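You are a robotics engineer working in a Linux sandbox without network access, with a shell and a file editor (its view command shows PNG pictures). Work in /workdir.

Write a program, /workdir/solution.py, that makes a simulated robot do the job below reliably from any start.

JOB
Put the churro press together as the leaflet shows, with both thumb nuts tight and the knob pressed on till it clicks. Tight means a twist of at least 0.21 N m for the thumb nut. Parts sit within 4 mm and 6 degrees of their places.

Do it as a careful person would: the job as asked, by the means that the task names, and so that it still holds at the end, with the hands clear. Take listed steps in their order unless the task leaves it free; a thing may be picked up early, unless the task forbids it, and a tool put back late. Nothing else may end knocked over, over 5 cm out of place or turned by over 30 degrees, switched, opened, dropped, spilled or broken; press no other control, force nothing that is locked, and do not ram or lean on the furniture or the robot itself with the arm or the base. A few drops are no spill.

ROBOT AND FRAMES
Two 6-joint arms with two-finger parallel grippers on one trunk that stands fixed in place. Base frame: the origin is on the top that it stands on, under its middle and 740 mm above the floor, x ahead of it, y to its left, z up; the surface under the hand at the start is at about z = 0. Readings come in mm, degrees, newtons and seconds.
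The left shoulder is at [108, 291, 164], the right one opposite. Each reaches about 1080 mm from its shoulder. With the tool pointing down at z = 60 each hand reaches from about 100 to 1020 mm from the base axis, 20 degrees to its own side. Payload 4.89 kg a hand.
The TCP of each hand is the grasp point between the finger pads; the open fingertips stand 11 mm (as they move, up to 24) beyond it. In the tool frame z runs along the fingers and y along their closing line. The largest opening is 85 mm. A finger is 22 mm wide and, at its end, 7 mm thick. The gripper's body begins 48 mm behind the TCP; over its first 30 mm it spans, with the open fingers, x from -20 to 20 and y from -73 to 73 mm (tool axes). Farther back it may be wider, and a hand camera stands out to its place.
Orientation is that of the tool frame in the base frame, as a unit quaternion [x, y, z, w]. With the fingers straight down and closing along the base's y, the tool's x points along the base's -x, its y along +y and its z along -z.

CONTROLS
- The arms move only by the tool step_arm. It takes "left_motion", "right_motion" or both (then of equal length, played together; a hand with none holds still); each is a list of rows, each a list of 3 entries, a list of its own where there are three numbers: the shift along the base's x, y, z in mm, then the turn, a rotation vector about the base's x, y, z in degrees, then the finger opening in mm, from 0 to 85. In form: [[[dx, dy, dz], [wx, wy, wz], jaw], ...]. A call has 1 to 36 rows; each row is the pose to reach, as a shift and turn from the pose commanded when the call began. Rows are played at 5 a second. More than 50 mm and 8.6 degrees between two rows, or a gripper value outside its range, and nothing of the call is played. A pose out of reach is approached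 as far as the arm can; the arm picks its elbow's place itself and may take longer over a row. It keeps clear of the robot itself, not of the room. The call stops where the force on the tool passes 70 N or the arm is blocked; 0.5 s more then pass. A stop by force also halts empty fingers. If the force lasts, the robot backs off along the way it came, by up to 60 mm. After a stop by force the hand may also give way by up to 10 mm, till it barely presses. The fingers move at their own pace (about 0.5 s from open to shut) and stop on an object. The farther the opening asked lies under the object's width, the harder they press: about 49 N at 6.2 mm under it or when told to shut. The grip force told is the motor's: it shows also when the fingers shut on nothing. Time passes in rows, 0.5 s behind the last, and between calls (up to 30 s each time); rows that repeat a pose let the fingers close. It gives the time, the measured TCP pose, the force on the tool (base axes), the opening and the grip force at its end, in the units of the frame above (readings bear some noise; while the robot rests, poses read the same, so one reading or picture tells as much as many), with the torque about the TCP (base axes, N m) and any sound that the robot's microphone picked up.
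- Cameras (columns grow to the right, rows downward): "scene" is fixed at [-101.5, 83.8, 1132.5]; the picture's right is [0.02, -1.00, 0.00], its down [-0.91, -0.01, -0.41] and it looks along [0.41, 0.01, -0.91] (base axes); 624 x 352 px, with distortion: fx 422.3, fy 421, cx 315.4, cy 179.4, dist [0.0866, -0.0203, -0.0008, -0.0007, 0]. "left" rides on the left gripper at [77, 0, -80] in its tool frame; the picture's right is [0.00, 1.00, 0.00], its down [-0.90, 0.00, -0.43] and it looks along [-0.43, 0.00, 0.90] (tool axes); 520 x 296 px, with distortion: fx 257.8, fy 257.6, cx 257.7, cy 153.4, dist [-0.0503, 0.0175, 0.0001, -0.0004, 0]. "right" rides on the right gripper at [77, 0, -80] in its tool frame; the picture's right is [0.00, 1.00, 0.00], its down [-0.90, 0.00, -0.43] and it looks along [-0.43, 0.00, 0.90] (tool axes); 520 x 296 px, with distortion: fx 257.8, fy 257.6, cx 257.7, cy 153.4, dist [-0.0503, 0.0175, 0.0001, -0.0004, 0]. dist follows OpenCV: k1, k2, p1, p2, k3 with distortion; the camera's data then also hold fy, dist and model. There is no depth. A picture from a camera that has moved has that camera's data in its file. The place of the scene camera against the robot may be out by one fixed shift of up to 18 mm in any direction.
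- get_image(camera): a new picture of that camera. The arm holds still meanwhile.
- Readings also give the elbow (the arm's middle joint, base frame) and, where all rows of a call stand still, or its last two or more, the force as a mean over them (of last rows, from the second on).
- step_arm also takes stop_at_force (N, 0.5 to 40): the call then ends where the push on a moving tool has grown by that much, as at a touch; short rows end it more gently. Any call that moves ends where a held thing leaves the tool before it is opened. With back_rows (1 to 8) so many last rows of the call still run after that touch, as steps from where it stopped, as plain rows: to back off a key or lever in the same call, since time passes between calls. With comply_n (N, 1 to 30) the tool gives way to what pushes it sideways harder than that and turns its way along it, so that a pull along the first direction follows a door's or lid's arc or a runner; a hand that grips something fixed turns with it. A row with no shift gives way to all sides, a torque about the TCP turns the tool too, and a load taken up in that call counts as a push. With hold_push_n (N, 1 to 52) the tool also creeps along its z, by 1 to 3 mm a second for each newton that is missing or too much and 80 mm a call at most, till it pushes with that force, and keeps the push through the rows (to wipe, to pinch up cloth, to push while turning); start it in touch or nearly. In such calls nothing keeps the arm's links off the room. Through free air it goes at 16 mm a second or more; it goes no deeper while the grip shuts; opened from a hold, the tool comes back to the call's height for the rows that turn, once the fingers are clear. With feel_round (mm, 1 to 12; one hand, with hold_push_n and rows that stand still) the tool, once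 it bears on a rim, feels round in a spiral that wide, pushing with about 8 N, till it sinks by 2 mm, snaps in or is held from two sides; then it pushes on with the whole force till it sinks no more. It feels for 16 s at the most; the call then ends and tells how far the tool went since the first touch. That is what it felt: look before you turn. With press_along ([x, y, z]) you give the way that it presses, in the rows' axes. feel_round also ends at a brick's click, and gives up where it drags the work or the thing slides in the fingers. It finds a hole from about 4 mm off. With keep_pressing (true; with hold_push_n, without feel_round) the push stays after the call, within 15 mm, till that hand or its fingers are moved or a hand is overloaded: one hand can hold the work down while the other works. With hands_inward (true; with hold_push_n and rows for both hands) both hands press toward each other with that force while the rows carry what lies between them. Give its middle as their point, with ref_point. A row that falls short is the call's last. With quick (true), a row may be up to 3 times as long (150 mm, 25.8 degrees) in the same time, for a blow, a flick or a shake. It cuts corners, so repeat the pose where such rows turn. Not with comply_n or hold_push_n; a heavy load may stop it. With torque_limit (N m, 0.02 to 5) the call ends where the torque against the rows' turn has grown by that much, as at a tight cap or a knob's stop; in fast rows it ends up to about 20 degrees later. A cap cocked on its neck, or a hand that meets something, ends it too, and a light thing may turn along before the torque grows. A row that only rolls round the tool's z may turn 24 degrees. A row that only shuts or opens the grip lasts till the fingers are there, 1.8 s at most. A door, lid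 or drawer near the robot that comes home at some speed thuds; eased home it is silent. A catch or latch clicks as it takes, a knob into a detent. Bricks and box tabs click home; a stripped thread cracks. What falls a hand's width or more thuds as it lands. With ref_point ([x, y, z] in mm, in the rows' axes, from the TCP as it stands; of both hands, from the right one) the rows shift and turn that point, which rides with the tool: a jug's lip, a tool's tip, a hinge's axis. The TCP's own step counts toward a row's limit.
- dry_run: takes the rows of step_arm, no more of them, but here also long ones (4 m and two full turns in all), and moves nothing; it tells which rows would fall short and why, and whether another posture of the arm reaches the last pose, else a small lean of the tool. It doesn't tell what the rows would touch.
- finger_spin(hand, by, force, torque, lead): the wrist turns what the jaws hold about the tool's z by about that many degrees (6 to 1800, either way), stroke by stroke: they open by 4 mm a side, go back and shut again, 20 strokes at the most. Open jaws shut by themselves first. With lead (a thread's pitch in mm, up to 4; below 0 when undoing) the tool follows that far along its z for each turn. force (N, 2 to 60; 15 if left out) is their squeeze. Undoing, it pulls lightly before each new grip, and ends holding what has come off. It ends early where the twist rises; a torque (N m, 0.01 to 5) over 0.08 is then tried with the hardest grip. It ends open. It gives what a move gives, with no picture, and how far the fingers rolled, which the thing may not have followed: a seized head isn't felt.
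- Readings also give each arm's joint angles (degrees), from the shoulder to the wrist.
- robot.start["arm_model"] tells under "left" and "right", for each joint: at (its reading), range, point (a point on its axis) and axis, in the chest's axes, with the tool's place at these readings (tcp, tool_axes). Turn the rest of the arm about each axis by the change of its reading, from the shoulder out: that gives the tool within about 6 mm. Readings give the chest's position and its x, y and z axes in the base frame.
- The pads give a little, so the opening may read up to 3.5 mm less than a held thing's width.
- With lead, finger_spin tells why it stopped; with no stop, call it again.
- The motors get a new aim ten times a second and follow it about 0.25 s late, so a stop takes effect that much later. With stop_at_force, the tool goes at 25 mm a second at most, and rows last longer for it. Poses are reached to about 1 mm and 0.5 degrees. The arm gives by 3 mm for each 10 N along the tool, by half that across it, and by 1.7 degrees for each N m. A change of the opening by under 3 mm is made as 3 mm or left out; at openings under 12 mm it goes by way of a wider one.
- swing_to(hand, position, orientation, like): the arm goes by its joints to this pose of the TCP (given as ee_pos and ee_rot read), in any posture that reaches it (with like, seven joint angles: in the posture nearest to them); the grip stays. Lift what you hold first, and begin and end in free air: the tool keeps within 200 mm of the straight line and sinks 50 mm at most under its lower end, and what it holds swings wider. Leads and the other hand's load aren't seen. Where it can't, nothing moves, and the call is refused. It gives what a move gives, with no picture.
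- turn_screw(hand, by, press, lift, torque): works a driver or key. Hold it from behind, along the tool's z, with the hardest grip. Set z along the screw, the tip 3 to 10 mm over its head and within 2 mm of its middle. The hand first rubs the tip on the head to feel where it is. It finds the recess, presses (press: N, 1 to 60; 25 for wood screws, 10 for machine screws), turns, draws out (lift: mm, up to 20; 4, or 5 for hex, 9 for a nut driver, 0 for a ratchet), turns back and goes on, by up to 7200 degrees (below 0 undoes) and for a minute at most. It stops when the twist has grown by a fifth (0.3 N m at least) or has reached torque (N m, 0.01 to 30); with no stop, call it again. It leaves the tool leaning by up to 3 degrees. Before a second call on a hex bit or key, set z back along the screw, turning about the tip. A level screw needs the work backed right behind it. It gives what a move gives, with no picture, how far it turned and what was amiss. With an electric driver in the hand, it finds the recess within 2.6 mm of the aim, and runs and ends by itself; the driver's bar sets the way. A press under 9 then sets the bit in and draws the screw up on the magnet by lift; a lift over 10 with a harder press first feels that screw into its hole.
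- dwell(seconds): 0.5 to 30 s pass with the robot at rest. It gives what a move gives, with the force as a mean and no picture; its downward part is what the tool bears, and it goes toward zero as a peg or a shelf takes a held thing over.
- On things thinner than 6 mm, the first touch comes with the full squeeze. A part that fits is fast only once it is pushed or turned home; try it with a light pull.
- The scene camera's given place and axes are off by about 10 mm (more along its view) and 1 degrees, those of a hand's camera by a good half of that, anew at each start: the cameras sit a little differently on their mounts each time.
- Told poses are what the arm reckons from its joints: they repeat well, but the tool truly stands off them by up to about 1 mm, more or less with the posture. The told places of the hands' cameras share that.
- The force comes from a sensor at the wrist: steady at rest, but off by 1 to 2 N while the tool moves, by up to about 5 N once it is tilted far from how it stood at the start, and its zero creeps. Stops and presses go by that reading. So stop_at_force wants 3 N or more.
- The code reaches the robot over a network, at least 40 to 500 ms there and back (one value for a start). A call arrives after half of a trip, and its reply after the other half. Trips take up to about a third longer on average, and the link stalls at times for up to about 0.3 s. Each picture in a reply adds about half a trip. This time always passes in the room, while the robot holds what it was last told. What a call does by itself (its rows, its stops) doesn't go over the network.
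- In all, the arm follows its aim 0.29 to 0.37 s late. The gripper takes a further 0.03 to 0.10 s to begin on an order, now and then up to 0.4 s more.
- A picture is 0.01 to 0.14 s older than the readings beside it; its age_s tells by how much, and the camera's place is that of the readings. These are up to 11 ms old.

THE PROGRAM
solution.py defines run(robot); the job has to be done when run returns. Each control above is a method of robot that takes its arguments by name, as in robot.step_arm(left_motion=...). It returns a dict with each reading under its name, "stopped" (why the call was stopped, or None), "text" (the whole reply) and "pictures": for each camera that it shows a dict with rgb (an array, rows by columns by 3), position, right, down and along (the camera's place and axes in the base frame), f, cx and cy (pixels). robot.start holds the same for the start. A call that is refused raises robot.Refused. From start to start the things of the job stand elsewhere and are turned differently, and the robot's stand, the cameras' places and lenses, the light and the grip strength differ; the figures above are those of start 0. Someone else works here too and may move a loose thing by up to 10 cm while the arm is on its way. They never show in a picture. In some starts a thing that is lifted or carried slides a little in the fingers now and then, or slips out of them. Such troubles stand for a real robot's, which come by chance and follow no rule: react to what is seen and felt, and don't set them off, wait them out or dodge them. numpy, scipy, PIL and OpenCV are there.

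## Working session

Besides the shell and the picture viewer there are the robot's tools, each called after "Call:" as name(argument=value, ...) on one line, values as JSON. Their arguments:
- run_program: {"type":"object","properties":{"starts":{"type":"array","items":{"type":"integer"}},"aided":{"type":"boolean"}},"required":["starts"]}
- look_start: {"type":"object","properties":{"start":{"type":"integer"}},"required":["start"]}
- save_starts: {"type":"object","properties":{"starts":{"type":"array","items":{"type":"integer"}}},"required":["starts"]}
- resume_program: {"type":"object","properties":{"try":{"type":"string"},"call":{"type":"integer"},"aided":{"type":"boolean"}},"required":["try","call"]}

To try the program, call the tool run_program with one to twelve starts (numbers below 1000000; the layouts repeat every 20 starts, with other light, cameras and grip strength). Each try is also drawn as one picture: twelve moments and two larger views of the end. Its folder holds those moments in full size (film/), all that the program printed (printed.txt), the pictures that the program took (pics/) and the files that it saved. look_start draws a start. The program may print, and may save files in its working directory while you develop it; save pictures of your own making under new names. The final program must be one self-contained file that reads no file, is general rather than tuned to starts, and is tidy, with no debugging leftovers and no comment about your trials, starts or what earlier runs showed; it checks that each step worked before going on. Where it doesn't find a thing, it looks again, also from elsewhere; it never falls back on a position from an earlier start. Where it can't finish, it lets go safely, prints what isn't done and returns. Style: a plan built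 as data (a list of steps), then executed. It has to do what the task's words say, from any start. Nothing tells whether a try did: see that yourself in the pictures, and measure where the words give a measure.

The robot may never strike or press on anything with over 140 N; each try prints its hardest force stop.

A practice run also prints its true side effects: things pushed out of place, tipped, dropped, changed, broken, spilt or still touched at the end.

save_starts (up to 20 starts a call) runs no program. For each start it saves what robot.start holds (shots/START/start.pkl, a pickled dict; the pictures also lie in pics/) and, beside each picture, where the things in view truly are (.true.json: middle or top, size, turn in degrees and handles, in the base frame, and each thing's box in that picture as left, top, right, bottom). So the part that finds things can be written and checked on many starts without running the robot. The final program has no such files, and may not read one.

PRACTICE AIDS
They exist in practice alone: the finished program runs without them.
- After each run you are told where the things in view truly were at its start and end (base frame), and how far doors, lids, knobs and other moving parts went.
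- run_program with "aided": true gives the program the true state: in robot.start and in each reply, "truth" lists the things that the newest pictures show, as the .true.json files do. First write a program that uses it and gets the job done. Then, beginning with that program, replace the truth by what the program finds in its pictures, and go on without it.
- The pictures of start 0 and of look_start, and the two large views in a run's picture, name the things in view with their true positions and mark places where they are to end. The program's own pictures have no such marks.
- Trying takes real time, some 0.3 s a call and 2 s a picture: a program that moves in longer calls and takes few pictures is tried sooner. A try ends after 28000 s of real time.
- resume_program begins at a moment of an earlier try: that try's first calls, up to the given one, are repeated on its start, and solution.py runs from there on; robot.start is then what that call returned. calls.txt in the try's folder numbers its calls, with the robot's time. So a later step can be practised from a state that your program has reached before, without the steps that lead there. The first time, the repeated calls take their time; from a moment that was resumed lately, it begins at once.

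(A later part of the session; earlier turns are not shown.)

Call:
run_program(starts=[0], aided=true)

```text
start 0: the program ran to its end; ended at 883 s after 403 calls; force stops 0; side effects: none; picture: runs/022_start0/film.png
truly, at the start (base frame, mm): star nozzle middle [288.0, 293.0, 12.0], turned 153.0 degrees; press barrel middle [307.0, -115.0, 50.0], turned 32.0 degrees; plunger middle [304.0, 215.0, 83.0], turned -88.0 degrees; yoke bar middle [15.0, -195.0, 6.0], turned -138.0 degrees; thumb nut middle [250.0, -255.0, 8.0], turned 95.0 degrees; thumb nut middle [377.0, 12.0, 8.0], turned -134.0 degrees; plunger knob middle [104.0, -47.0, 17.0], turned 132.0 degrees; leaflet middle [546.0, 27.0, 133.0], turned -92.0 degrees
truly, at the end (base frame, mm): press barrel middle [260.0, 50.0, 129.0], turned 22.0 degrees; plunger middle [259.0, 51.0, 162.0], turned -118.0 degrees; yoke bar middle [260.0, 50.0, 185.0], turned -90.0 degrees; thumb nut middle [260.0, -2.0, 199.0], turned 60.0 degrees; thumb nut middle [260.0, 102.0, 199.0], turned -96.0 degrees; plunger knob middle [259.0, 51.0, 247.0], turned 162.0 degrees; wooden ring middle [180.0, 220.0, 10.0], turned -90.0 degrees
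 done 7
```

View /workdir/runs/022_start0/film.png

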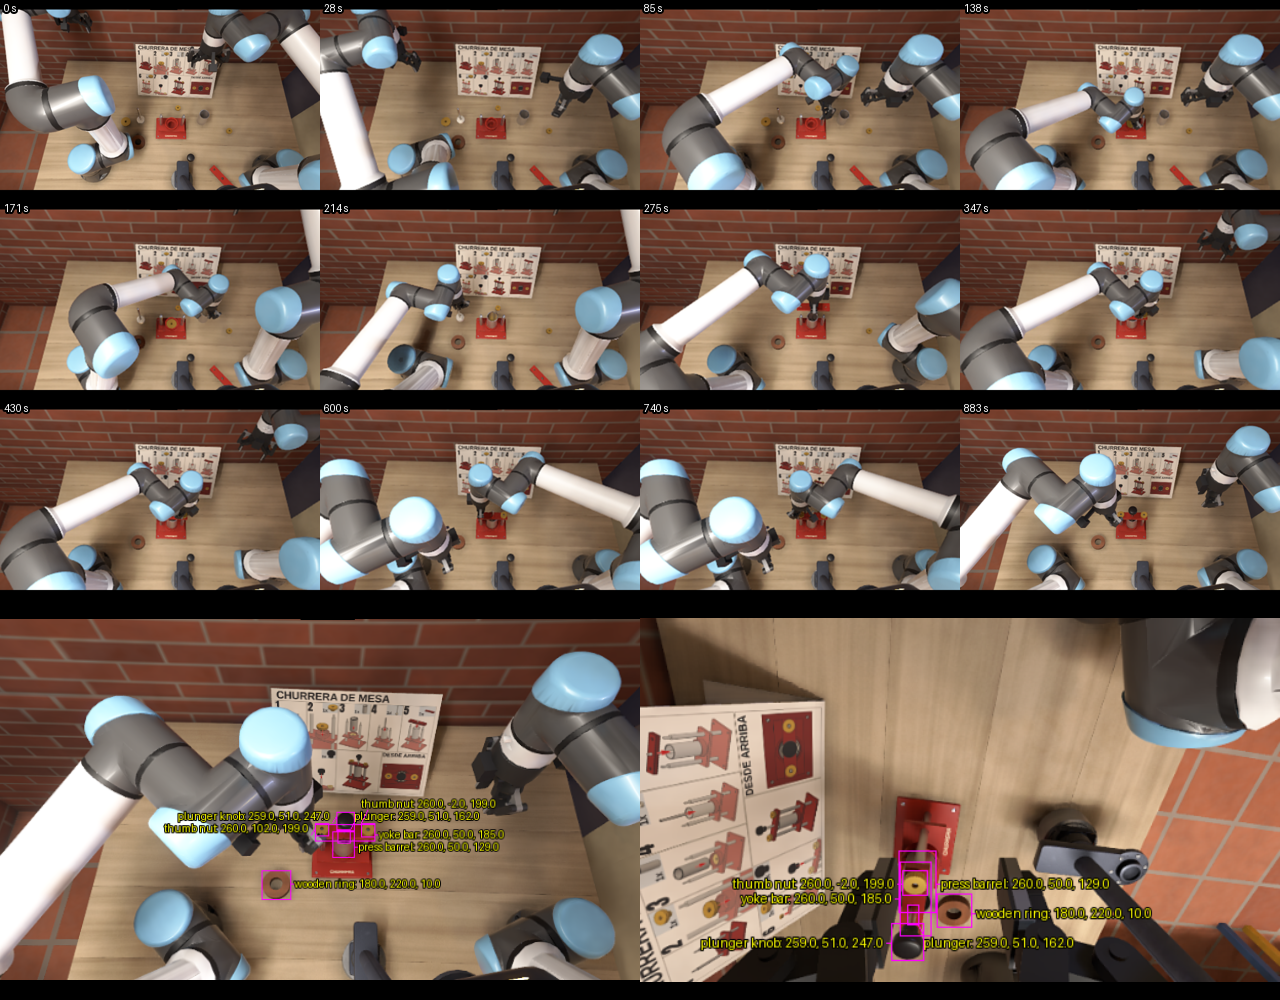

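```bash
cd /workdir/runs/022_start0; grep -v '^  #' log.txt | grep -v '^REFINE \.' | cut -c1-170
```

```text
CALIBRATE left 5 [-6.1 -2.6  9.1  0.8  0.5 -0. ] [259.4  50.2   0.2] y89.8 l0.0 merit 0.66 n579 
CALIBRATE right 5 [  3.2  -2.2 -10.7   0.3   0.4  -0. ] [260.4  48.9   0.6] y89.9 l0.0 merit 0.71 n836 
FIND_THINGS 10 views
    - [260.4  48.9   0.6] y89.9 l0.0
    - [548.1  28.3   0. ] y88.2 l0.0
    wooden ring [180.2 220.    0. ] y0.0 l0.0
    nozzle [287.8 293.    0. ] y0.0 l0.0
    barrel [ 307.9 -115.8    0. ] y0.0 l0.0
    plunger [303.8 214.9   0. ] y0.0 l0.0
    yoke [  14.7 -195.7    0. ] y42.4 l0.0
    thumb nut [ 250.4 -255.8    0. ] y0.0 l0.0
    thumb nut [376.9  12.7   0. ] y0.0 l0.0
    knob [103.6 -47.    0. ] y0.0 l0.0 [19s]
PLAN nozzle left turn 330 slant 0 goal [260.4  48.9  70.3] y-55.1 l0.0 park 0 
CALIBRATE left 5 [-6.2 -2.8  9.2  0.7  0.5 -0. ] [259.7  50.2   0.8] y89.9 l0.0 merit 0.68 n2066 
PLAN nozzle left turn 330 slant 0 goal [260.4  48.9  70.3] y-55.1 l0.0 park 0 
REFINE nozzle [287.8 293.3   0. ] y0.0 l0.0 merit 0.83 n68 
SIGHT nozzle err [-0.2  0.3 -0.5] tilt 0 yaw 153.0 
REFINE nozzle [287.5 293.1   0. ] y0.0 l0.0 merit 0.72 n160 
SIGHT nozzle err [-0.5  0.1 -0.5] tilt 0 yaw 153.0 
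REFINE nozzle [289.6 292.   -1.7] y0.3 l9.0 merit 0.69 n156 
REFINE nozzle [287.4 293.1   0. ] y0.0 l0.0 merit 0.76 n178 
SIGHT nozzle err [-0.6  0.1 -0.5] tilt 0 yaw 153.0 
REFINE nozzle [287.4 293.1  34.8] y-30.0 l0.0 merit 0.63 n160 
REFINE nozzle [287.1 293.2  35. ] y-30.0 l0.0 merit 0.63 n160 
CHECK_GRIP [  0.3  -0.  -38.5] y-0.0 l0.0 nominal -38.2 err [-0.9 -0.2 -1.4] tilt 0 yaw 153.0 
INSERT nozzle into the cup, cone down -145
REFINE nozzle [260.1  50.2  80.9] y-55.0 l0.3 merit 0.75 n160 
REFINE nozzle [259.9  50.3  81.1] y-55.0 l0.7 merit 0.75 n159 
CHECK_GRIP [  0.2  -0.1 -38.5] y-0.0 l0.0 nominal -38.2 err [-1.1  0.9 -0.4] tilt 0 yaw 128.0 
REFINE stand [260.1  50.2   0.6] y90.0 l0.0 merit 0.71 n378 
INSERT bears at [259.8  50.1  70.3] y-54.9 l0.1 stand [259.9  50.2   0.7] y90.0 l0.0 
REFINE nozzle [259.8  50.3  56.4] y89.9 l0.0 merit 0.91 n44 
Done: nozzle into the cup, cone down
PLAN barrel left turn 315 slant 0 goal [260.4  48.9  79.6] y-55.1 l0.0 park 12 
REFINE barrel [ 307.2 -114.4    0. ] y0.0 l0.0 merit 0.54 n148 
SIGHT barrel err [0.2 0.6 0. ] tilt 0 yaw 32.0 
REFINE barrel [ 307.3 -114.3    0. ] y0.0 l0.0 merit 0.60 n226 
SIGHT barrel err [0.3 0.7 0. ] tilt 0 yaw 32.0 
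REFINE barrel [ 307.6 -114.6    0. ] y0.0 l0.0 merit 0.51 n217 
SIGHT barrel err [0.6 0.4 0. ] tilt 0 yaw 32.0 
REFINE barrel [ 306.8 -114.3   35.9] y-45.3 l0.0 merit 0.54 n173 
REFINE barrel [ 307.  -114.5   36.2] y-45.3 l0.0 merit 0.54 n170 
CHECK_GRIP [ -0.3  -0.  -90.7] y-0.0 l0.0 nominal -91.2 err [-1.2  0.3  0.7] tilt 0 yaw 32.0 
INSERT barrel onto the nozzle -145
REFINE barrel [260.1  49.9  94.4] y-55.2 l0.3 merit 0.79 n173 
REFINE barrel [260.1  49.8  95. ] y-55.2 l0.4 merit 0.78 n171 
CHECK_GRIP [ -0.1  -0.  -90.8] y-0.0 l0.0 nominal -91.2 err [-0.2  0.8  0.4] tilt 0 yaw 22.0 
REFINE stand [260.2  50.1   0.7] y90.0 l0.0 merit 0.68 n303 
INSERT bears at [259.7  49.6  80.1] y-55.2 l0.1 stand [260.   50.2   0.8] y90.0 l0.0 
REFINE barrel [260.3  49.7  79.7] y89.9 l0.0 merit 0.84 n195 
Done: barrel onto the nozzle
PLAN plunger left turn 345 slant 0 goal [260.4  48.9  79.6] y-45.1 l0.0 park 0 
REFINE plunger [303.6 214.8   0. ] y0.0 l0.0 merit 0.68 n124 
SIGHT plunger err [-0.4 -0.2 -0.5] tilt 0 yaw -88.0 
REFINE plunger [303.8 214.7   0. ] y0.0 l0.0 merit 0.68 n136 
SIGHT plunger err [-0.2 -0.3 -0.5] tilt 0 yaw -88.0 
REFINE plunger [304.  214.7   0. ] y0.0 l0.0 merit 0.67 n162 
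SIGHT plunger err [ 0.  -0.3 -0.5] tilt 0 yaw -88.0 
REFINE plunger [303.7 215.   34.6] y-14.9 l0.4 merit 0.70 n129 
REFINE plunger [303.8 214.8  34.6] y-14.9 l0.6 merit 0.70 n130 
CHECK_GRIP [   0.1    0.1 -155.3] y0.0 l0.0 nominal -154.7 err [-0.1 -0.4 -0.9] tilt 0 yaw -88.0 
INSERT plunger into the barrel -135
REFINE plunger [259.3  50.5 187.9] y-44.9 l0.4 merit 0.74 n130 
REFINE plunger [259.6  50.  187.9] y-44.9 l4.1 merit 0.68 n139 
CHECK_GRIP [  -0.    0. -155.] y-0.0 l0.0 nominal -154.7 err [-0.6  0.1 -0.5] tilt 0 yaw -118.0 
REFINE stand [260.1  50.3   0.8] y90.0 l0.0 merit 0.58 n234 
INSERT bears at [259.7  49.4  78.8] y-44.8 l0.2 stand [259.9  50.3   0.8] y90.0 l0.0 
REFINE plunger [259.4  50.2  79.6] y89.9 l0.0 merit 0.52 n76 
Done: plunger into the barrel
PLAN yoke left turn 180 slant 0 goal [260.4  48.9 179.6] y-90.1 l0.0 park 22 
REFINE yoke [  14.2 -194.3    0. ] y42.4 l0.0 merit 0.90 n102 
SIGHT yoke err [-0.8  0.7  0. ] tilt 0 yaw -138.0 
REFINE yoke [  14.7 -193.9    0. ] y42.3 l0.0 merit 0.89 n233 
SIGHT yoke err [-0.3  1.1  0. ] tilt 0 yaw -138.0 
REFINE yoke [  14.5 -193.8    0. ] y42.4 l0.0 merit 0.86 n211 
SIGHT yoke err [-0.5  1.2  0. ] tilt 0 yaw -138.0 
REFINE yoke [  14.6 -194.2   33.5] y-137.4 l0.3 merit 0.83 n150 
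REFINE yoke [  14.5 -194.1   34.1] y-137.6 l0.8 merit 0.83 n150 
CHECK_GRIP [  0.1   0.  -27.8] y-0.0 l0.0 nominal -26.2 err [-0.5  1.  -1.4] tilt 0 yaw -138.0 
INSERT yoke over the rod and the studs -180
REFINE yoke [259.9  50.2 252.5] y-90.1 l0.5 merit 0.67 n150 
REFINE yoke [259.8  49.2 255.8] y-90.4 l4.9 merit 0.65 n156 
CHECK_GRIP [  0.1   0.1 -27.7] y-0.0 l0.0 nominal -26.2 err [ 0.1  0.2 -1.3] tilt 0 yaw -90.0 
REFINE stand [259.5  50.    0.8] y90.1 l0.0 merit 0.72 n79 
INSERT bears at [260.2  49.7 178.3] y-90.2 l0.4 stand [259.6  50.1   0.8] y90.0 l0.0 
REFINE yoke [260.   50.  178.3] y89.9 l0.0 merit 0.81 n168 
Done: yoke over the rod and the studs
PLAN thumb nut left turn 300 slant 0 goal [260.3  -3.1 199.6] y-90.1 l0.0 park 13 
REFINE thumb nut [ 250.3 -254.7    0. ] y0.0 l0.0 merit 0.75 n52 
SIGHT thumb nut err [ 0.3  0.3 -0.5] tilt 0 yaw 95.0 
REFINE thumb nut [ 250.5 -254.4    0. ] y0.0 l0.0 merit 0.63 n120 
SIGHT thumb nut err [ 0.5  0.6 -0.5] tilt 0 yaw 95.0 
REFINE thumb nut [ 250.2 -254.2    0. ] y0.0 l0.0 merit 0.64 n138 
SIGHT thumb nut err [ 0.2  0.8 -0.5] tilt 0 yaw 95.0 
REFINE thumb nut [ 250.6 -255.1   35.2] y-60.0 l0.5 merit 0.60 n102 
REFINE thumb nut [ 250.4 -254.9   35.4] y-60.0 l0.6 merit 0.61 n102 
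CHECK_GRIP [  0.7   0.  -28. ] y0.0 l0.0 nominal -27.9 err [-0.3 -0.3 -0. ] tilt 0 yaw 95.0 
INSERT first thumb nut tight -180
REFINE thumb nut [259.5  -1.5 210.6] y-90.0 l0.6 merit 0.61 n102 
REFINE thumb nut [259.4  -1.  210.9] y-90.0 l1.4 merit 0.63 n102 
CHECK_GRIP [  0.6   0.  -28.1] y0.0 l0.0 nominal -27.9 err [0.2 0.4 0.3] tilt 0 yaw 65.0 
REFINE stand [259.8  50.4   0.8] y90.1 l0.0 merit 0.71 n62 
INSERT bears at [259.7  -1.7 199.1] y-90.0 l0.3 stand [259.7  50.3   0.8] y90.0 l0.0 
REFINE thumb nut [259.8  -1.7 191.3] y89.9 l0.0 merit 0.68 n110 
Done: first thumb nut tight
PLAN thumb nut right turn 45 slant 0 goal [260.4 100.9 199.6] y89.9 l0.0 park 14 
CALIBRATE right 5 [  3.4  -2.2 -10.7   0.3   0.3  -0. ] [260.6  49.1   0.6] y90.0 l0.0 merit 0.68 n760 
PLAN thumb nut right turn 45 slant 0 goal [260.4 100.9 199.6] y89.9 l0.0 park 0 
REFINE thumb nut [377.8  11.5   0. ] y0.0 l0.0 merit 0.89 n49 
SIGHT thumb nut err [ 0.8 -0.5 -0.5] tilt 0 yaw -134.0 
REFINE thumb nut [378.2  12.    0. ] y0.0 l0.0 merit 0.82 n105 
SIGHT thumb nut err [ 1.2  0.  -0.5] tilt 0 yaw -134.0 
REFINE thumb nut [378.1  12.    0. ] y0.0 l0.0 merit 0.84 n119 
SIGHT thumb nut err [ 1.1 -0.  -0.5] tilt 0 yaw -134.0 
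REFINE thumb nut [378.1  11.6  34.4] y44.7 l0.5 merit 0.67 n84 
REFINE thumb nut [377.9  11.5  34.6] y44.7 l0.6 merit 0.66 n84 
CHECK_GRIP [  0.2  -0.  -28.3] y-0.0 l0.0 nominal -27.9 err [ 0.7 -0.3  0.1] tilt 0 yaw -134.0 
INSERT second thumb nut tight 0
REFINE thumb nut [260.  100.9 211. ] y90.2 l0.4 merit 0.54 n83 
REFINE thumb nut [260.  100.1 211.7] y90.2 l1.4 merit 0.53 n84 
CHECK_GRIP [ -0.2   0.  -27.8] y-0.0 l0.0 nominal -27.9 err [0.1 0.1 0.2] tilt 0 yaw -88.0 
REFINE stand [260.8  49.6   0.7] y89.7 l0.0 merit 0.67 n69 
INSERT bears at [260.5 101.3 199.6] y89.7 l0.2 stand [260.7  49.4   0.6] y89.8 l0.0 
REFINE thumb nut [261.  101.3 192.2] y90.0 l0.0 merit 0.70 n97 
Done: second thumb nut tight
PLAN knob left turn 285 slant 0 goal [260.4  48.9 232.6] y-45.1 l0.0 park 12 
REFINE knob [104.5 -46.3   0. ] y0.0 l0.0 merit 0.86 n35 
SIGHT knob err [0.5 0.7 0. ] tilt 0 yaw 132.0 
REFINE knob [104.8 -46.3   0. ] y0.0 l0.0 merit 0.65 n91 
SIGHT knob err [0.8 0.7 0. ] tilt 0 yaw 132.0 
REFINE knob [104.5 -46.7   0. ] y0.0 l0.0 merit 0.58 n117 
SIGHT knob err [0.5 0.3 0. ] tilt 0 yaw 132.0 
REFINE knob [104.5 -46.8  34.6] y-74.7 l0.2 merit 0.66 n77 
REFINE knob [103.8 -45.1  35.6] y-74.7 l3.4 merit 0.65 n81 
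CHECK_GRIP [  0.4   0.1 -37.4] y-0.0 l0.0 nominal -37.1 err [ 0.1  0.  -0.6] tilt 0 yaw 132.0 
INSERT knob pressed onto the rod -135
REFINE knob [260.6  50.1 254.1] y-45.1 l0.0 merit 0.63 n78 
REFINE knob [259.1  51.4 255.1] y-45.1 l3.3 merit 0.62 n80 
CHECK_GRIP [  0.7   0.1 -37.8] y0.0 l0.0 nominal -37.1 err [ 0.2 -0.2 -0.3] tilt 0 yaw 162.0 
REFINE stand [260.1  50.4   0.8] y90.2 l0.0 merit 0.57 n158 
INSERT bears at [260.3  49.9 231.1] y-45.0 l0.4 stand [259.9  50.3   0.8] y90.0 l0.0 
REFINE knob [259.8  50.6 229.1] y89.9 l0.0 merit 0.86 n87 
Done: knob pressed onto the rod
```

```bash
cd /workdir/runs/022_start0; awk '/INSERT first/,/Done: first/' log.txt | grep '^  #' | tail -32 | cut -c1-200; awk '/INSERT knob/,/Done: knob/' log.txt | grep '^  #' | tail -17 | cut -c1-200; tail -5 printed.txt
```

```text
  #213 479.4 l n6  [259.8, -2.2, 221.3] F [-1.1, 0.4, 0.7] T [-0.06, -0.16, 0.01] w 38.4 0.0  
  #214 480.8 l n2  [259.8, -2.2, 221.4] F [-1.1, 0.4, 0.7] T [-0.05, -0.18, 0.01] w 29.6 27.4  
  #215 485.0 l n15 {'torque_limit': 0.1} [259.8, -2.0, 221.2] F [-1.3, 0.2, 0.4] T [-0.01, -0.18, 0.04] w 29.6 27.3  
  #216 486.2 l n2  [259.8, -2.0, 221.2] F [-1.1, 0.2, 0.6] T [-0.03, -0.17, 0.01] w 38.8 0.2  
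  #217 488.2 l n6  [259.9, -2.0, 221.1] F [-1.0, 0.3, 0.6] T [-0.05, -0.15, 0.01] w 38.8 0.1  
  #218 489.6 l n2  [259.8, -2.1, 221.2] F [-0.8, 0.2, 0.8] T [-0.04, -0.14, 0.01] w 30.0 28.7  
  #219 493.8 l n15 {'torque_limit': 0.1} [259.8, -2.0, 220.9] F [-1.3, 0.2, 0.4] T [-0.01, -0.2, 0.04] w 30.0 28.3  
  #220 495.2 l n2  [259.8, -2.0, 220.8] F [-1.2, -0.1, 0.5] T [0.02, -0.18, 0.02] w 39.2 0.1  
  #221 497.3 l n6  [259.8, -2.0, 220.8] F [-1.0, 0.1, 0.8] T [-0.01, -0.17, 0.02] w 39.2 0.2  
  #222 498.7 l n2  [259.8, -2.0, 220.8] F [-1.1, 0.1, 0.8] T [-0.01, -0.16, 0.04] w 29.2 24.0  
  #223 502.5 l n15 {'torque_limit': 0.1} [259.9, -2.0, 220.4] F [-1.3, 0.4, 0.7] T [-0.05, -0.19, 0.06] w 29.2 24.0  
  #224 503.9 l n2  [259.9, -2.0, 220.3] F [-1.4, 0.3, 0.7] T [-0.05, -0.22, 0.02] w 38.4 0.1  
  #225 505.9 l n6  [260.0, -1.9, 220.2] F [-1.2, 0.2, 0.6] T [-0.02, -0.19, 0.02] w 38.4 0.0  
  #226 507.3 l n2  [259.9, -2.1, 220.3] F [-1.4, 0.2, 0.6] T [-0.07, -0.15, 0.03] w 29.6 27.7  
  #227 511.1 l n15 {'torque_limit': 0.1} [259.9, -2.0, 220.0] F [-1.3, 0.7, 0.1] T [-0.08, -0.2, 0.05] w 29.6 27.4  
  #228 512.6 l n2  [259.9, -2.0, 220.0] F [-1.4, 0.5, 0.3] T [-0.07, -0.22, 0.01] w 38.8 0.2  
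  #229 514.6 l n6  [260.0, -2.0, 219.9] F [-1.3, 0.3, 0.8] T [-0.05, -0.21, 0.01] w 38.8 0.1  
  #230 516.1 l n2  [259.9, -2.0, 219.9] F [-1.3, 0.4, 0.7] T [-0.05, -0.2, 0.01] w 30.0 28.3  
  #231 520.7 l n15 {'torque_limit': 0.1} [259.8, -2.1, 219.6] F [-1.2, 0.6, 0.6] T [-0.07, -0.18, 0.05] w 30.0 28.8  
  #232 522.1 l n2  [259.9, -2.1, 219.6] F [-0.9, 0.3, 0.6] T [-0.05, -0.15, 0.02] w 39.2 0.0  
  #233 524.1 l n6  [259.9, -2.1, 219.5] F [-1.3, 0.1, 0.6] T [-0.02, -0.2, 0.01] w 39.2 0.0  
  #234 525.5 l n2  [259.9, -2.2, 219.6] F [-1.3, -0.1, 0.6] T [0.02, -0.18, 0.02] w 29.2 23.8  
  #235 528.3 l n15 {'torque_limit': 0.1} [259.8, -2.4, 219.4] F [-1.3, -0.3, 0.6] T [-0.02, -0.19, -0.27] w 29.2 24.2 stopped in row 11 (left hand): the torque grew by the amount asked; th 
  #236 529.7 l n2  [259.8, -2.4, 219.4] F [-1.3, 0.6, 0.3] T [-0.08, -0.2, 0.02] w 38.4 0.1  
  #237 531.7 l n6  [259.8, -1.3, 220.3] F [-1.4, 0.2, 0.6] T [-0.03, -0.21, 0.0] w 38.4 0.0  
  #238 533.7 l n2  [259.7, -1.5, 219.9] F [-1.9, -0.1, 0.3] T [0.21, -0.44, 0.1] w 29.2 47.5  
  #239 534.7 l n1  [259.7, -1.5, 219.9] F [-2.3, -0.4, 0.4] T [0.25, -0.49, 0.28] w 29.2 48.1  
  #240 535.7 l n1  [259.7, -1.5, 219.9] F [-1.2, 0.5, 0.9] T [-0.03, -0.16, 0.6] w 29.2 48.2  
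  #241 536.8 l n1  [259.7, -1.5, 219.8] F [-0.6, -0.3, 0.4] T [-0.03, -0.08, 0.64] w 29.2 48.6  
  #242 538.2 l n2  [259.7, -1.5, 219.8] F [-1.1, 0.0, 0.2] T [-0.01, -0.17, 0.01] w 41.2 0.0  
  #243 540.4 l n7 {'stop_at_force': 12} [259.9, -1.5, 254.6] F [-1.3, -0.1, 0.0] T [0.01, -0.18, 0.01] w 41.2 0.1  
  #244 pic 44 left
  #386 857.2 l n13  [259.8, 50.4, 322.0] F [-2.2, 0.1, 0.9] T [-0.02, -0.33, 0.01] w 37.2 48.2  
  #387 859.3 l n6 {'stop_at_force': 6.0} [259.5, 50.2, 292.5] F [-1.7, 0.4, 1.4] T [-0.07, -0.26, 0.01] w 37.2 48.4  
  #388 pic 60 left
  #389 860.8 l n1  [259.4, 50.3, 292.4] F [-1.7, 0.5, 1.5] T [-0.08, -0.26, 0.02] w 37.2 48.6  
  #390 866.2 l n22 {'stop_at_force': 5} [259.5, 50.3, 268.9] F [-1.9, -0.1, 1.9] T [-0.02, -0.26, 0.02] w 37.2 48.2 stopped in row 22 (left hand): the force on the tool changed by as muc 
  #391 867.2 l n1  [259.7, 49.9, 268.7] F [-2.3, 0.4, 10.8] T [-0.02, -0.18, 0.01] w 37.2 48.7  
  #392 868.2 l n1  [259.9, 50.2, 268.7] F [-2.7, -0.4, 15.9] T [-0.03, -0.16, 0.01] w 37.2 48.8  
  #393 869.2 l n1  [259.6, 50.2, 268.6] F [-1.7, -0.8, 21.1] T [0.01, -0.23, 0.02] w 37.2 48.7  
  #394 870.3 l n1  [260.0, 50.2, 268.6] F [-3.3, -0.4, 25.7] T [0.02, -0.15, 0.02] w 37.2 48.3  
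  #395 871.3 l n1  [259.8, 50.0, 268.5] F [-2.3, -0.1, 28.2] T [0.02, -0.19, 0.02] w 37.2 48.5  
  #396 872.3 l n1  [259.6, 49.6, 267.7] F [-2.8, -0.1, 31.2] T [-0.02, -0.2, 0.03] w 37.2 48.8  {'heard': 'snap'}
  #397 873.3 l n1  [259.6, 49.4, 267.7] F [-2.8, 1.3, 36.0] T [-0.03, -0.15, 0.03] w 37.2 48.3  
  #398 874.3 l n1  [259.1, 50.7, 267.5] F [-1.2, -0.2, 2.0] T [-0.27, -0.26, 0.0] w 37.2 48.4  
  #399 875.7 l n2  [259.2, 50.7, 267.5] F [-1.9, 0.7, 1.3] T [-0.09, -0.29, 0.02] w 50.8 0.0  
  #400 877.9 l n7 {'stop_at_force': 12} [259.0, 50.8, 302.4] F [-1.5, 0.3, 1.0] T [-0.04, -0.24, 0.0] w 50.8 0.1  
  #401 pic 61 left
 done 7
```

Call:
run_program(starts=[1,2,3,4,5,6,7,8,9,10], aided=true)

```text
start 1: the program ran to its end; ended at 606 s after 274 calls; force stops 0; side effects: none; picture: runs/023_start1/film.png
truly, at the start (base frame, mm): star nozzle middle [359.0, 283.0, 12.0], turned -67.0 degrees; press barrel middle [409.0, 440.0, 50.0], turned 29.0 degrees; plunger middle [118.0, 278.0, 83.0], turned -24.0 degrees; yoke bar middle [484.0, 130.0, 6.0], turned -121.0 degrees; thumb nut middle [252.0, 197.0, 8.0], turned -141.0 degrees; thumb nut middle [412.0, -120.0, 8.0], turned -131.0 degrees; leaflet middle [659.0, 141.0, 133.0], turned -86.0 degrees
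truly, at the end (base frame, mm): press barrel middle [360.0, 149.0, 129.0], turned -65.0 degrees; plunger middle [240.0, 217.0, 14.0], turned -39.0 degrees; yoke bar middle [484.0, 130.0, 6.0], turned -121.0 degrees; thumb nut middle [252.0, 197.0, 8.0], turned -141.0 degrees; thumb nut middle [412.0, -120.0, 8.0], turned -131.0 degrees; plunger knob middle [210.0, -195.0, 17.0], turned 8.0 degrees
barrel onto the nozzle: the barrel slipped out of the fingers
barrel onto the nozzle: the barrel slipped out of the fingers
plunger into the barrel: the plunger slipped out of the fingers
Stopping: the plunger is nowhere to be seen. Not done: plunger into the barrel; yoke over the rod and the studs; first thumb nut tight; second thumb nut tight; knob pressed onto the rod
 done 2

start 2: the program ran to its end; ended at 852 s after 403 calls; force stops 0; side effects: none; picture: runs/023_start2/film.png
truly, at the start (base frame, mm): star nozzle middle [415.0, 188.0, 12.0], turned -24.0 degrees; press barrel middle [357.0, -154.0, 50.0], turned 103.0 degrees; plunger middle [458.0, 287.0, 83.0], turned -166.0 degrees; yoke bar middle [493.0, -193.0, 6.0], turned 22.0 degrees; thumb nut middle [221.0, -136.0, 8.0], turned -76.0 degrees; thumb nut middle [230.0, -215.0, 8.0], turned 111.0 degrees; plunger knob middle [354.0, -445.0, 17.0], turned -144.0 degrees; leaflet middle [630.0, 90.0, 133.0], turned -86.0 degrees; wooden ring middle [280.0, 170.0, 10.0], turned -90.0 degrees
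truly, at the end (base frame, mm): star nozzle middle [360.0, 0.0, 68.0], turned -67.0 degrees; press barrel middle [361.0, -1.0, 129.0], turned 93.0 degrees; plunger middle [361.0, -1.0, 162.0], turned 149.0 degrees; yoke bar middle [360.0, 0.0, 185.0], turned 90.0 degrees; thumb nut middle [360.0, 52.0, 199.0], turned -21.0 degrees; thumb nut middle [360.0, -52.0, 199.0], turned 169.0 degrees; plunger knob middle [361.0, -1.0, 247.0], turned -69.0 degrees; wooden ring middle [280.0, 170.0, 10.0], turned -90.0 degrees
 done 7

start 3: the program ran to its end; ended at 442 s after 216 calls; force stops 0; side effects: none; picture: runs/023_start3/film.png
truly, at the start (base frame, mm): star nozzle middle [252.0, -84.0, 12.0], turned 25.0 degrees; press barrel middle [490.0, -182.0, 50.0], turned -97.0 degrees; plunger middle [293.0, 187.0, 83.0], turned -92.0 degrees; yoke bar middle [261.0, -552.0, 6.0], turned 101.0 degrees; thumb nut middle [452.0, -34.0, 8.0], turned 100.0 degrees; thumb nut middle [445.0, -363.0, 8.0], turned -93.0 degrees; plunger knob middle [213.0, -264.0, 17.0], turned 24.0 degrees; leaflet middle [668.0, -124.0, 133.0], turned -89.0 degrees; wooden ring middle [280.0, 20.0, 10.0], turned -90.0 degrees
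truly, at the end (base frame, mm): star nozzle middle [359.0, -150.0, 68.0], turned 49.0 degrees; press barrel middle [360.0, -150.0, 129.0], turned -72.0 degrees; plunger middle [361.0, -150.0, 162.0], turned -152.0 degrees; yoke bar middle [261.0, -552.0, 6.0], turned 101.0 degrees; thumb nut middle [452.0, -34.0, 8.0], turned 100.0 degrees; thumb nut middle [445.0, -363.0, 8.0], turned -93.0 degrees; plunger knob middle [213.0, -264.0, 17.0], turned 24.0 degrees
yoke over the rod and the studs: the right arm fell short
yoke over the rod and the studs: the right arm fell short
yoke over the rod and the studs: the right arm fell short
yoke over the rod and the studs: the right arm fell short
yoke over the rod and the studs: the right arm fell short
yoke over the rod and the studs: the right arm fell short
yoke over the rod and the studs: the right arm fell short
yoke over the rod and the studs: the right arm fell short
yoke over the rod and the studs: the right arm fell short
yoke over the rod and the studs: the right arm fell short
Stopping: too many attempts failed. Not done: yoke over the rod and the studs; first thumb nut tight; second thumb nut tight; knob pressed onto the rod
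 done 3

start 4: the program ran to its end; ended at 341 s after 180 calls; force stops 0; side effects: none; picture: runs/023_start4/film.png
truly, at the start (base frame, mm): star nozzle middle [243.0, 123.0, 12.0], turned -93.0 degrees; press barrel middle [426.0, 467.0, 50.0], turned 60.0 degrees; plunger middle [515.0, 181.0, 83.0], turned -139.0 degrees; yoke bar middle [187.0, -311.0, 6.0], turned -161.0 degrees; thumb nut middle [254.0, -105.0, 8.0], turned -11.0 degrees; thumb nut middle [459.0, -112.0, 8.0], turned -125.0 degrees; plunger knob middle [390.0, -200.0, 17.0], turned -119.0 degrees; wooden ring middle [280.0, 220.0, 10.0], turned -90.0 degrees; leaflet middle [664.0, 0.0, 133.0], turned -92.0 degrees
truly, at the end (base frame, mm): star nozzle middle [360.0, 49.0, 68.0], turned -98.0 degrees; press barrel middle [500.0, 510.0, 26.0], turned 120.0 degrees; plunger middle [515.0, 181.0, 83.0], turned -139.0 degrees; yoke bar middle [187.0, -311.0, 6.0], turned -161.0 degrees; thumb nut middle [254.0, -105.0, 8.0], turned -11.0 degrees; thumb nut middle [459.0, -112.0, 8.0], turned -125.0 degrees; plunger knob middle [390.0, -200.0, 17.0], turned -119.0 degrees
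barrel onto the nozzle: the barrel slipped out of the fingers
Stopping: the barrel is nowhere to be seen. Not done: barrel onto the nozzle; plunger into the barrel; yoke over the rod and the studs; first thumb nut tight; second thumb nut tight; knob pressed onto the rod
 done 1

start 5: the program ran to its end; ended at 529 s after 233 calls; force stops 0; side effects: none; picture: runs/023_start5/film.png
truly, at the start (base frame, mm): star nozzle middle [351.0, 528.0, 12.0], turned -1.0 degrees; press barrel middle [167.0, 170.0, 50.0], turned 152.0 degrees; plunger middle [166.0, 322.0, 83.0], turned -5.0 degrees; yoke bar middle [162.0, -97.0, 6.0], turned -70.0 degrees; thumb nut middle [202.0, -210.0, 8.0], turned 32.0 degrees; thumb nut middle [438.0, -10.0, 8.0], turned -60.0 degrees; plunger knob middle [196.0, 82.0, 17.0], turned 13.0 degrees; leaflet middle [643.0, 100.0, 133.0], turned -95.0 degrees
truly, at the end (base frame, mm): star nozzle middle [364.0, -114.0, 15.0], turned 40.0 degrees; press barrel middle [167.0, 170.0, 50.0], turned 152.0 degrees; plunger middle [399.0, 261.0, 83.0], turned -27.0 degrees; yoke bar middle [162.0, -97.0, 6.0], turned -70.0 degrees; thumb nut middle [202.0, -210.0, 8.0], turned 32.0 degrees; thumb nut middle [385.0, -81.0, 8.0], turned -59.0 degrees; plunger knob middle [196.0, 82.0, 17.0], turned 13.0 degrees
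nozzle into the cup, cone down: the nozzle slipped out of the fingers
nozzle into the cup, cone down: the nozzle leans
nozzle into the cup, cone down: the fingers missed the nozzle
nozzle into the cup, cone down: the nozzle is not where it was
nozzle into the cup, cone down: the nozzle is not where it was
nozzle into the cup, cone down: the fingers missed the nozzle
nozzle into the cup, cone down: the nozzle is not where it was
nozzle into the cup, cone down: the nozzle is not where it was
nozzle into the cup, cone down: the nozzle leans
nozzle into the cup, cone down: the nozzle is not where it was
Stopping: too many attempts failed. Not done: nozzle into the cup, cone down; barrel onto the nozzle; plunger into the barrel; yoke over the rod and the studs; first thumb nut tight; second thumb nut tight; knob pressed onto the rod
 done 0

start 6: the program ran to its end; ended at 341 s after 150 calls; force stops 0; side effects: none; picture: runs/023_start6/film.png
truly, at the start (base frame, mm): star nozzle middle [87.0, 204.0, 12.0], turned -145.0 degrees; press barrel middle [215.0, 48.0, 50.0], turned 3.0 degrees; yoke bar middle [352.0, -308.0, 6.0], turned -31.0 degrees; thumb nut middle [438.0, 87.0, 8.0], turned -154.0 degrees; thumb nut middle [213.0, -89.0, 8.0], turned 90.0 degrees; plunger knob middle [269.0, -148.0, 17.0], turned -6.0 degrees; leaflet middle [590.0, 87.0, 133.0], turned -90.0 degrees
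truly, at the end (base frame, mm): star nozzle middle [310.0, 99.0, 68.0], turned -108.0 degrees; press barrel middle [81.0, 115.0, 26.0], turned 90.0 degrees; plunger middle [226.0, 412.0, 83.0], turned 6.0 degrees; yoke bar middle [352.0, -308.0, 6.0], turned -31.0 degrees; thumb nut middle [438.0, 87.0, 8.0], turned -154.0 degrees; thumb nut middle [213.0, -89.0, 8.0], turned 90.0 degrees; plunger knob middle [269.0, -148.0, 17.0], turned -6.0 degrees
nozzle into the cup, cone down: the nozzle slipped out of the fingers
nozzle into the cup, cone down: the left arm fell short
nozzle into the cup, cone down: the nozzle leans
nozzle into the cup, cone down: the right arm stopped in row 18 (right hand): the arm was blocked (forearm on something outside); the commanded pose is now the measured one
nozzle into the cup, cone down: the nozzle has tipped in the fingers
barrel onto the nozzle: the barrel slipped out of the fingers
barrel onto the nozzle: neither hand can get at the barrel
barrel onto the nozzle: neither hand can get at the barrel
barrel onto the nozzle: neither hand can get at the barrel
barrel onto the nozzle: neither hand can get at the barrel
barrel onto the nozzle: neither hand can get at the barrel
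barrel onto the nozzle: neither hand can get at the barrel
barrel onto the nozzle: neither hand can get at the barrel
barrel onto the nozzle: neither hand can get at the barrel
barrel onto the nozzle: neither hand can get at the barrel
Stopping: too many attempts failed. Not done: barrel onto the nozzle; plunger into the barrel; yoke over the rod and the studs; first thumb nut tight; second thumb nut tight; knob pressed onto the rod
 done 1

start 7: the program ran to its end; ended at 567 s after 239 calls; force stops 0; side effects: none; picture: runs/023_start7/film.png
truly, at the start (base frame, mm): press barrel middle [148.0, 154.0, 50.0], turned -107.0 degrees; plunger middle [251.0, 350.0, 83.0], turned 148.0 degrees; yoke bar middle [315.0, -125.0, 6.0], turned 34.0 degrees; thumb nut middle [398.0, 6.0, 8.0], turned 69.0 degrees; thumb nut middle [534.0, -64.0, 8.0], turned -7.0 degrees; plunger knob middle [218.0, -30.0, 17.0], turned -27.0 degrees; leaflet middle [610.0, 195.0, 133.0], turned -87.0 degrees; wooden ring middle [230.0, 270.0, 10.0], turned -90.0 degrees
truly, at the end (base frame, mm): star nozzle middle [309.0, 100.0, 68.0], turned 42.0 degrees; press barrel middle [310.0, 100.0, 129.0], turned -106.0 degrees; plunger middle [349.0, 588.0, 14.0], turned 77.0 degrees; yoke bar middle [315.0, -125.0, 6.0], turned 34.0 degrees; thumb nut middle [398.0, 6.0, 8.0], turned 69.0 degrees; thumb nut middle [534.0, -64.0, 8.0], turned -7.0 degrees; plunger knob middle [218.0, -30.0, 17.0], turned -27.0 degrees
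barrel onto the nozzle: the barrel is not where it was
plunger into the barrel: the plunger slipped out of the fingers
Stopping: the plunger is nowhere to be seen. Not done: plunger into the barrel; yoke over the rod and the studs; first thumb nut tight; second thumb nut tight; knob pressed onto the rod
 done 2

start 8: the program ran to its end; ended at 794 s after 402 calls; force stops 0; side effects: none; picture: runs/023_start8/film.png
truly, at the start (base frame, mm): star nozzle middle [328.0, 264.0, 12.0], turned -127.0 degrees; press barrel middle [104.0, 47.0, 50.0], turned 149.0 degrees; plunger middle [408.0, 168.0, 83.0], turned 90.0 degrees; yoke bar middle [208.0, -193.0, 6.0], turned -89.0 degrees; thumb nut middle [337.0, -240.0, 8.0], turned 82.0 degrees; thumb nut middle [95.0, -97.0, 8.0], turned -113.0 degrees; plunger knob middle [288.0, -127.0, 17.0], turned 57.0 degrees; leaflet middle [550.0, 123.0, 133.0], turned -90.0 degrees
truly, at the end (base frame, mm): press barrel middle [260.0, 50.0, 129.0], turned 124.0 degrees; plunger middle [259.0, 50.0, 162.0], turned 60.0 degrees; yoke bar middle [260.0, 50.0, 185.0], turned -90.0 degrees; thumb nut middle [260.0, -2.0, 199.0], turned 52.0 degrees; thumb nut middle [260.0, 102.0, 199.0], turned -90.0 degrees; plunger knob middle [259.0, 50.0, 247.0], turned 72.0 degrees
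yoke over the rod and the studs: the right arm stopped in row 14 (right hand): the arm was blocked; the commanded pose is now the measured one
 done 7

start 9: the program ran to its end; ended at 850 s after 400 calls; force stops 0; side effects: none; picture: runs/023_start9/film.png
truly, at the start (base frame, mm): star nozzle middle [429.0, 129.0, 12.0], turned -154.0 degrees; press barrel middle [183.0, 75.0, 50.0], turned 63.0 degrees; plunger middle [185.0, 190.0, 83.0], turned -93.0 degrees; yoke bar middle [416.0, -86.0, 6.0], turned -97.0 degrees; thumb nut middle [307.0, -221.0, 8.0], turned 129.0 degrees; thumb nut middle [322.0, -30.0, 8.0], turned -14.0 degrees; plunger knob middle [235.0, -42.0, 17.0], turned 171.0 degrees; leaflet middle [589.0, 44.0, 133.0], turned -87.0 degrees
truly, at the end (base frame, mm): press barrel middle [310.0, 100.0, 129.0], turned 53.0 degrees; plunger middle [310.0, 99.0, 162.0], turned -108.0 degrees; yoke bar middle [310.0, 100.0, 185.0], turned -90.0 degrees; thumb nut middle [310.0, 152.0, 199.0], turned -164.0 degrees; thumb nut middle [310.0, 48.0, 199.0], turned 31.0 degrees; plunger knob middle [310.0, 99.0, 247.0], turned 172.0 degrees
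 done 7

start 10: the program ran to its end; ended at 453 s after 200 calls; force stops 0; side effects: none; picture: runs/023_start10/film.png
truly, at the start (base frame, mm): star nozzle middle [216.0, -234.0, 12.0], turned 79.0 degrees; press barrel middle [202.0, 187.0, 50.0], turned 177.0 degrees; plunger middle [275.0, 316.0, 83.0], turned 176.0 degrees; yoke bar middle [375.0, -264.0, 6.0], turned -21.0 degrees; thumb nut middle [150.0, -130.0, 8.0], turned -97.0 degrees; thumb nut middle [416.0, -156.0, 8.0], turned -140.0 degrees; plunger knob middle [359.0, -427.0, 17.0], turned -115.0 degrees; leaflet middle [668.0, 43.0, 133.0], turned -91.0 degrees
truly, at the end (base frame, mm): star nozzle middle [360.0, -49.0, 68.0], turned 120.0 degrees; press barrel middle [222.0, 148.0, 26.0], turned 163.0 degrees; plunger middle [275.0, 316.0, 83.0], turned 176.0 degrees; yoke bar middle [375.0, -264.0, 6.0], turned -21.0 degrees; thumb nut middle [150.0, -130.0, 8.0], turned -97.0 degrees; thumb nut middle [416.0, -156.0, 8.0], turned -140.0 degrees; plunger knob middle [359.0, -427.0, 17.0], turned -115.0 degrees
barrel onto the nozzle: the barrel slipped out of the fingers
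barrel onto the nozzle: the barrel is not where it was
Stopping: the barrel is nowhere to be seen. Not done: barrel onto the nozzle; plunger into the barrel; yoke over the rod and the studs; first thumb nut tight; second thumb nut tight; knob pressed onto the rod
 done 1
```

```bash
cd /workdir/runs; for n in 1 4 5 6 7 10; do echo "== $n"; grep -v '^REFINE' 023_start$n/log.txt | grep -B9 'slipped out' | grep -v '^SIGHT\|pic ' | sed 's/stopped in/ /; s/ T \[[^]]*\]//' | cut -c1-190; done
```

```text
== 1
  #97 239.4 l n1  [409.4, 440.1, 91.2] F [0.1, -0.4, 0.4] w 74.4 0.1  
  #98 241.0 l n2  [409.4, 440.0, 91.3] F [-0.3, -0.5, 1.3] w 50.8 23.4  
  #99 243.4 l n7 {'stop_at_force': 15} [409.2, 440.7, 126.1] F [0.3, -0.5, -1.3] w 50.8 23.1  
CHECK_GRIP [ -0.9   0.  -90.1] y-0.0 l0.0 nominal -91.2 err [-0.7  0.3  1. ] tilt 0 yaw 29.0 
INSERT barrel onto the nozzle -145
  #101 247.1 l n20  [497.4, 367.4, 301.2] F [0.0, -0.2, -0.1] w 41.2 0.0   row 11 (left hand): the held thing left the tool; the comma {'heard': 'thud'}
barrel onto the nozzle: the barrel slipped out of the fingers
--
  #117 276.0 l n1  [463.4, 400.8, 91.5] F [-0.2, -0.1, 0.5] w 74.4 0.1  
  #118 277.6 l n2  [463.3, 400.6, 91.5] F [-0.7, -0.1, 0.9] w 50.1 22.4  
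  #119 279.9 l n7 {'stop_at_force': 15} [463.7, 400.7, 126.5] F [-0.6, -0.1, -1.5] w 50.1 21.2  
CHECK_GRIP [ -0.7  -0.  -90. ] y0.0 l0.0 nominal -91.2 err [-0.9 -0.2  1.5] tilt 0 yaw 3.0 
INSERT barrel onto the nozzle -145
  #121 282.1 l n16  [463.7, 400.8, 245.3] F [0.4, -0.1, 0.0] w 41.2 0.1   row 4 (left hand): the held thing left the tool; the comman 
barrel onto the nozzle: the barrel slipped out of the fingers
--
  #161 360.4 r n1  [160.6, 110.6, 154.9] F [-0.5, -0.2, 0.1] w 34.1 0.1  
  #162 362.1 r n2  [160.6, 110.6, 155.0] F [-0.2, -0.7, 0.6] w 10.0 25.8  
  #163 364.5 r n7 {'stop_at_force': 15} [160.5, 110.4, 190.1] F [-0.2, -0.2, -0.8] w 10.0 25.8  
CHECK_GRIP [  -0.6    0.  -154.5] y-0.0 l0.0 nominal -154.7 err [-0.3 -0.   1.1] tilt 0 yaw -34.0 
INSERT plunger into the barrel -45
  #165 367.1 r n11  [160.9, 110.5, 361.8] F [-0.2, -0.2, 0.0] w 0.0 21.2   row 6 (right hand): the held thing left the tool; the comma {'heard': 'thud'}
plunger into the barrel: the plunger slipped out of the fingers
== 4
  #66 143.3 l n1  [426.2, 467.1, 91.1] F [-0.6, 0.0, 0.1] w 74.5 0.0  
  #67 144.6 l n2  [426.1, 467.1, 91.2] F [-0.6, -0.2, 0.4] w 50.3 32.5  
  #68 146.7 l n7 {'stop_at_force': 15} [425.5, 467.4, 126.4] F [0.4, 0.0, -2.2] w 50.3 32.0  
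CHECK_GRIP [ -0.6   0.  -90.2] y-0.0 l0.1 nominal -91.2 err [-1.   0.2  1.2] tilt 0 yaw 61.0 
INSERT barrel onto the nozzle -145
  #70 148.4 l n21  [426.4, 467.7, 274.4] F [0.2, 0.4, 0.0] w 41.7 0.1   row 4 (left hand): the held thing left the tool; the comman 
barrel onto the nozzle: the barrel slipped out of the fingers
== 5
  #64 161.7 l n1  [350.7, 527.1, 38.7] F [0.6, 0.6, -0.1] w 74.5 0.0  
  #65 164.0 l n2  [350.6, 527.0, 38.6] F [0.4, 0.7, 0.0] w 49.0 43.9  
  #66 166.2 l n7 {'stop_at_force': 15} [350.6, 527.1, 73.1] F [0.6, 0.9, -1.9] w 49.0 44.4  
CHECK_GRIP [ -0.1  -0.  -38.7] y-0.0 l0.0 nominal -38.2 err [-0.4 -1.1 -0.1] tilt 0 yaw -1.0 
INSERT nozzle into the cup, cone down -145
  #68 171.9 l n22  [372.0, 120.5, 248.0] F [1.5, 0.5, -0.3] w 41.1 0.0   row 22 (left hand): the held thing left the tool; the comma {'heard': 'thud'}
nozzle into the cup, cone down: the nozzle slipped out of the fingers
== 6
  #41 114.3 r n1  [87.2, 202.3, 54.1] F [-0.2, -0.4, 1.0] w 74.1 0.1  
  #42 115.8 r n4 {'stop_at_force': 6.0} [88.0, 202.5, 38.6] F [0.0, -0.2, 1.0] w 74.1 0.1  
  #44 117.0 r n1  [87.9, 202.3, 38.5] F [0.0, 0.0, 0.7] w 74.1 0.0  
  #45 118.2 r n2  [88.0, 202.4, 38.5] F [-0.1, 0.0, 0.7] w 50.0 31.8  
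  #46 120.2 r n7 {'stop_at_force': 15} [86.9, 201.8, 73.9] F [-0.1, 0.1, 0.0] w 41.2 0.0   row 7 (right hand): the held thing left the tool; the comma 
nozzle into the cup, cone down: the nozzle slipped out of the fingers
--
  #138 321.2 l n1  [215.7, 47.8, 91.8] F [1.1, 0.2, 0.4] w 74.3 0.0  {'hardest press of base, trunk or arm so far': '38 N', 'stops so far': 2}
  #139 322.6 l n2  [214.5, 47.9, 92.2] F [0.2, 0.4, 1.0] w 50.8 33.2  {'hardest press of base, trunk or arm so far': '38 N', 'stops so far': 2}
  #140 324.7 l n7 {'stop_at_force': 15} [215.1, 48.3, 126.5] F [0.5, 0.3, -2.1] w 50.8 33.5  {'hardest press of base, trunk or arm so far': '38 N', 'stops so far': 2}
CHECK_GRIP [ -1.3   0.1 -90.6] y0.0 l0.4 nominal -91.2 err [-0.6  0.9  0.9] tilt 0 yaw 3.0 
INSERT barrel onto the nozzle -145
  #142 327.7 l n10  [309.8, 99.5, 276.2] F [0.4, 0.5, -0.1] w 41.6 0.1   row 10 (left hand): the held thing left the tool; the comma {'heard': 'thud', 'hardest press of base, trunk or arm so
barrel onto the nozzle: the barrel slipped out of the fingers
== 7
  #115 288.3 l n1  [250.9, 350.1, 154.8] F [0.2, 0.1, 0.0] w 34.0 0.0  {'the right forearm leant on something, up to 7 N': '', 'stops so far': 1}
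  #116 289.8 l n2  [250.9, 350.0, 154.9] F [0.0, -0.1, 0.4] w 10.0 41.0  {'the right forearm leant on something, up to 7 N': '', 'stops so far': 1}
  #117 292.2 l n7 {'stop_at_force': 15} [250.5, 349.9, 189.8] F [0.1, 0.2, -1.1] w 10.0 40.8  {'the right forearm leant on something, up to 7 N': '', 'stops so far': 1}
CHECK_GRIP [   0.4   -0.2 -156.2] y-0.0 l0.0 nominal -154.7 err [ 0.6  0.1 -0.9] tilt 0 yaw 148.0 
INSERT plunger into the barrel -135
  #119 297.1 l n24  [518.9, 233.6, 364.6] F [0.1, 0.1, -0.4] w 0.0 32.4   row 17 (left hand): the held thing left the tool; the comma {'the right forearm leant on something, up to 20 N': '',
plunger into the barrel: the plunger slipped out of the fingers
== 10
  #67 160.6 r n1  [202.6, 186.8, 91.4] F [0.2, 0.7, -0.1] w 75.7 0.0  
  #68 162.0 r n2  [202.5, 186.7, 91.7] F [-0.3, -0.1, -0.1] w 50.7 41.0  
  #69 164.2 r n7 {'stop_at_force': 15} [202.9, 186.8, 125.9] F [0.5, -0.4, -2.3] w 50.7 41.7  
CHECK_GRIP [ -0.9  -0.3 -90.8] y-0.0 l0.5 nominal -91.2 err [ 0.7 -0.6  1.1] tilt 0 yaw 177.0 
INSERT barrel onto the nozzle -35
  #71 167.5 r n20  [193.1, 21.2, 275.7] F [0.5, 0.7, 0.1] w 40.8 0.1   row 10 (right hand): the held thing left the tool; the comm {'heard': 'thud'}
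barrel onto the nozzle: the barrel slipped out of the fingers
```

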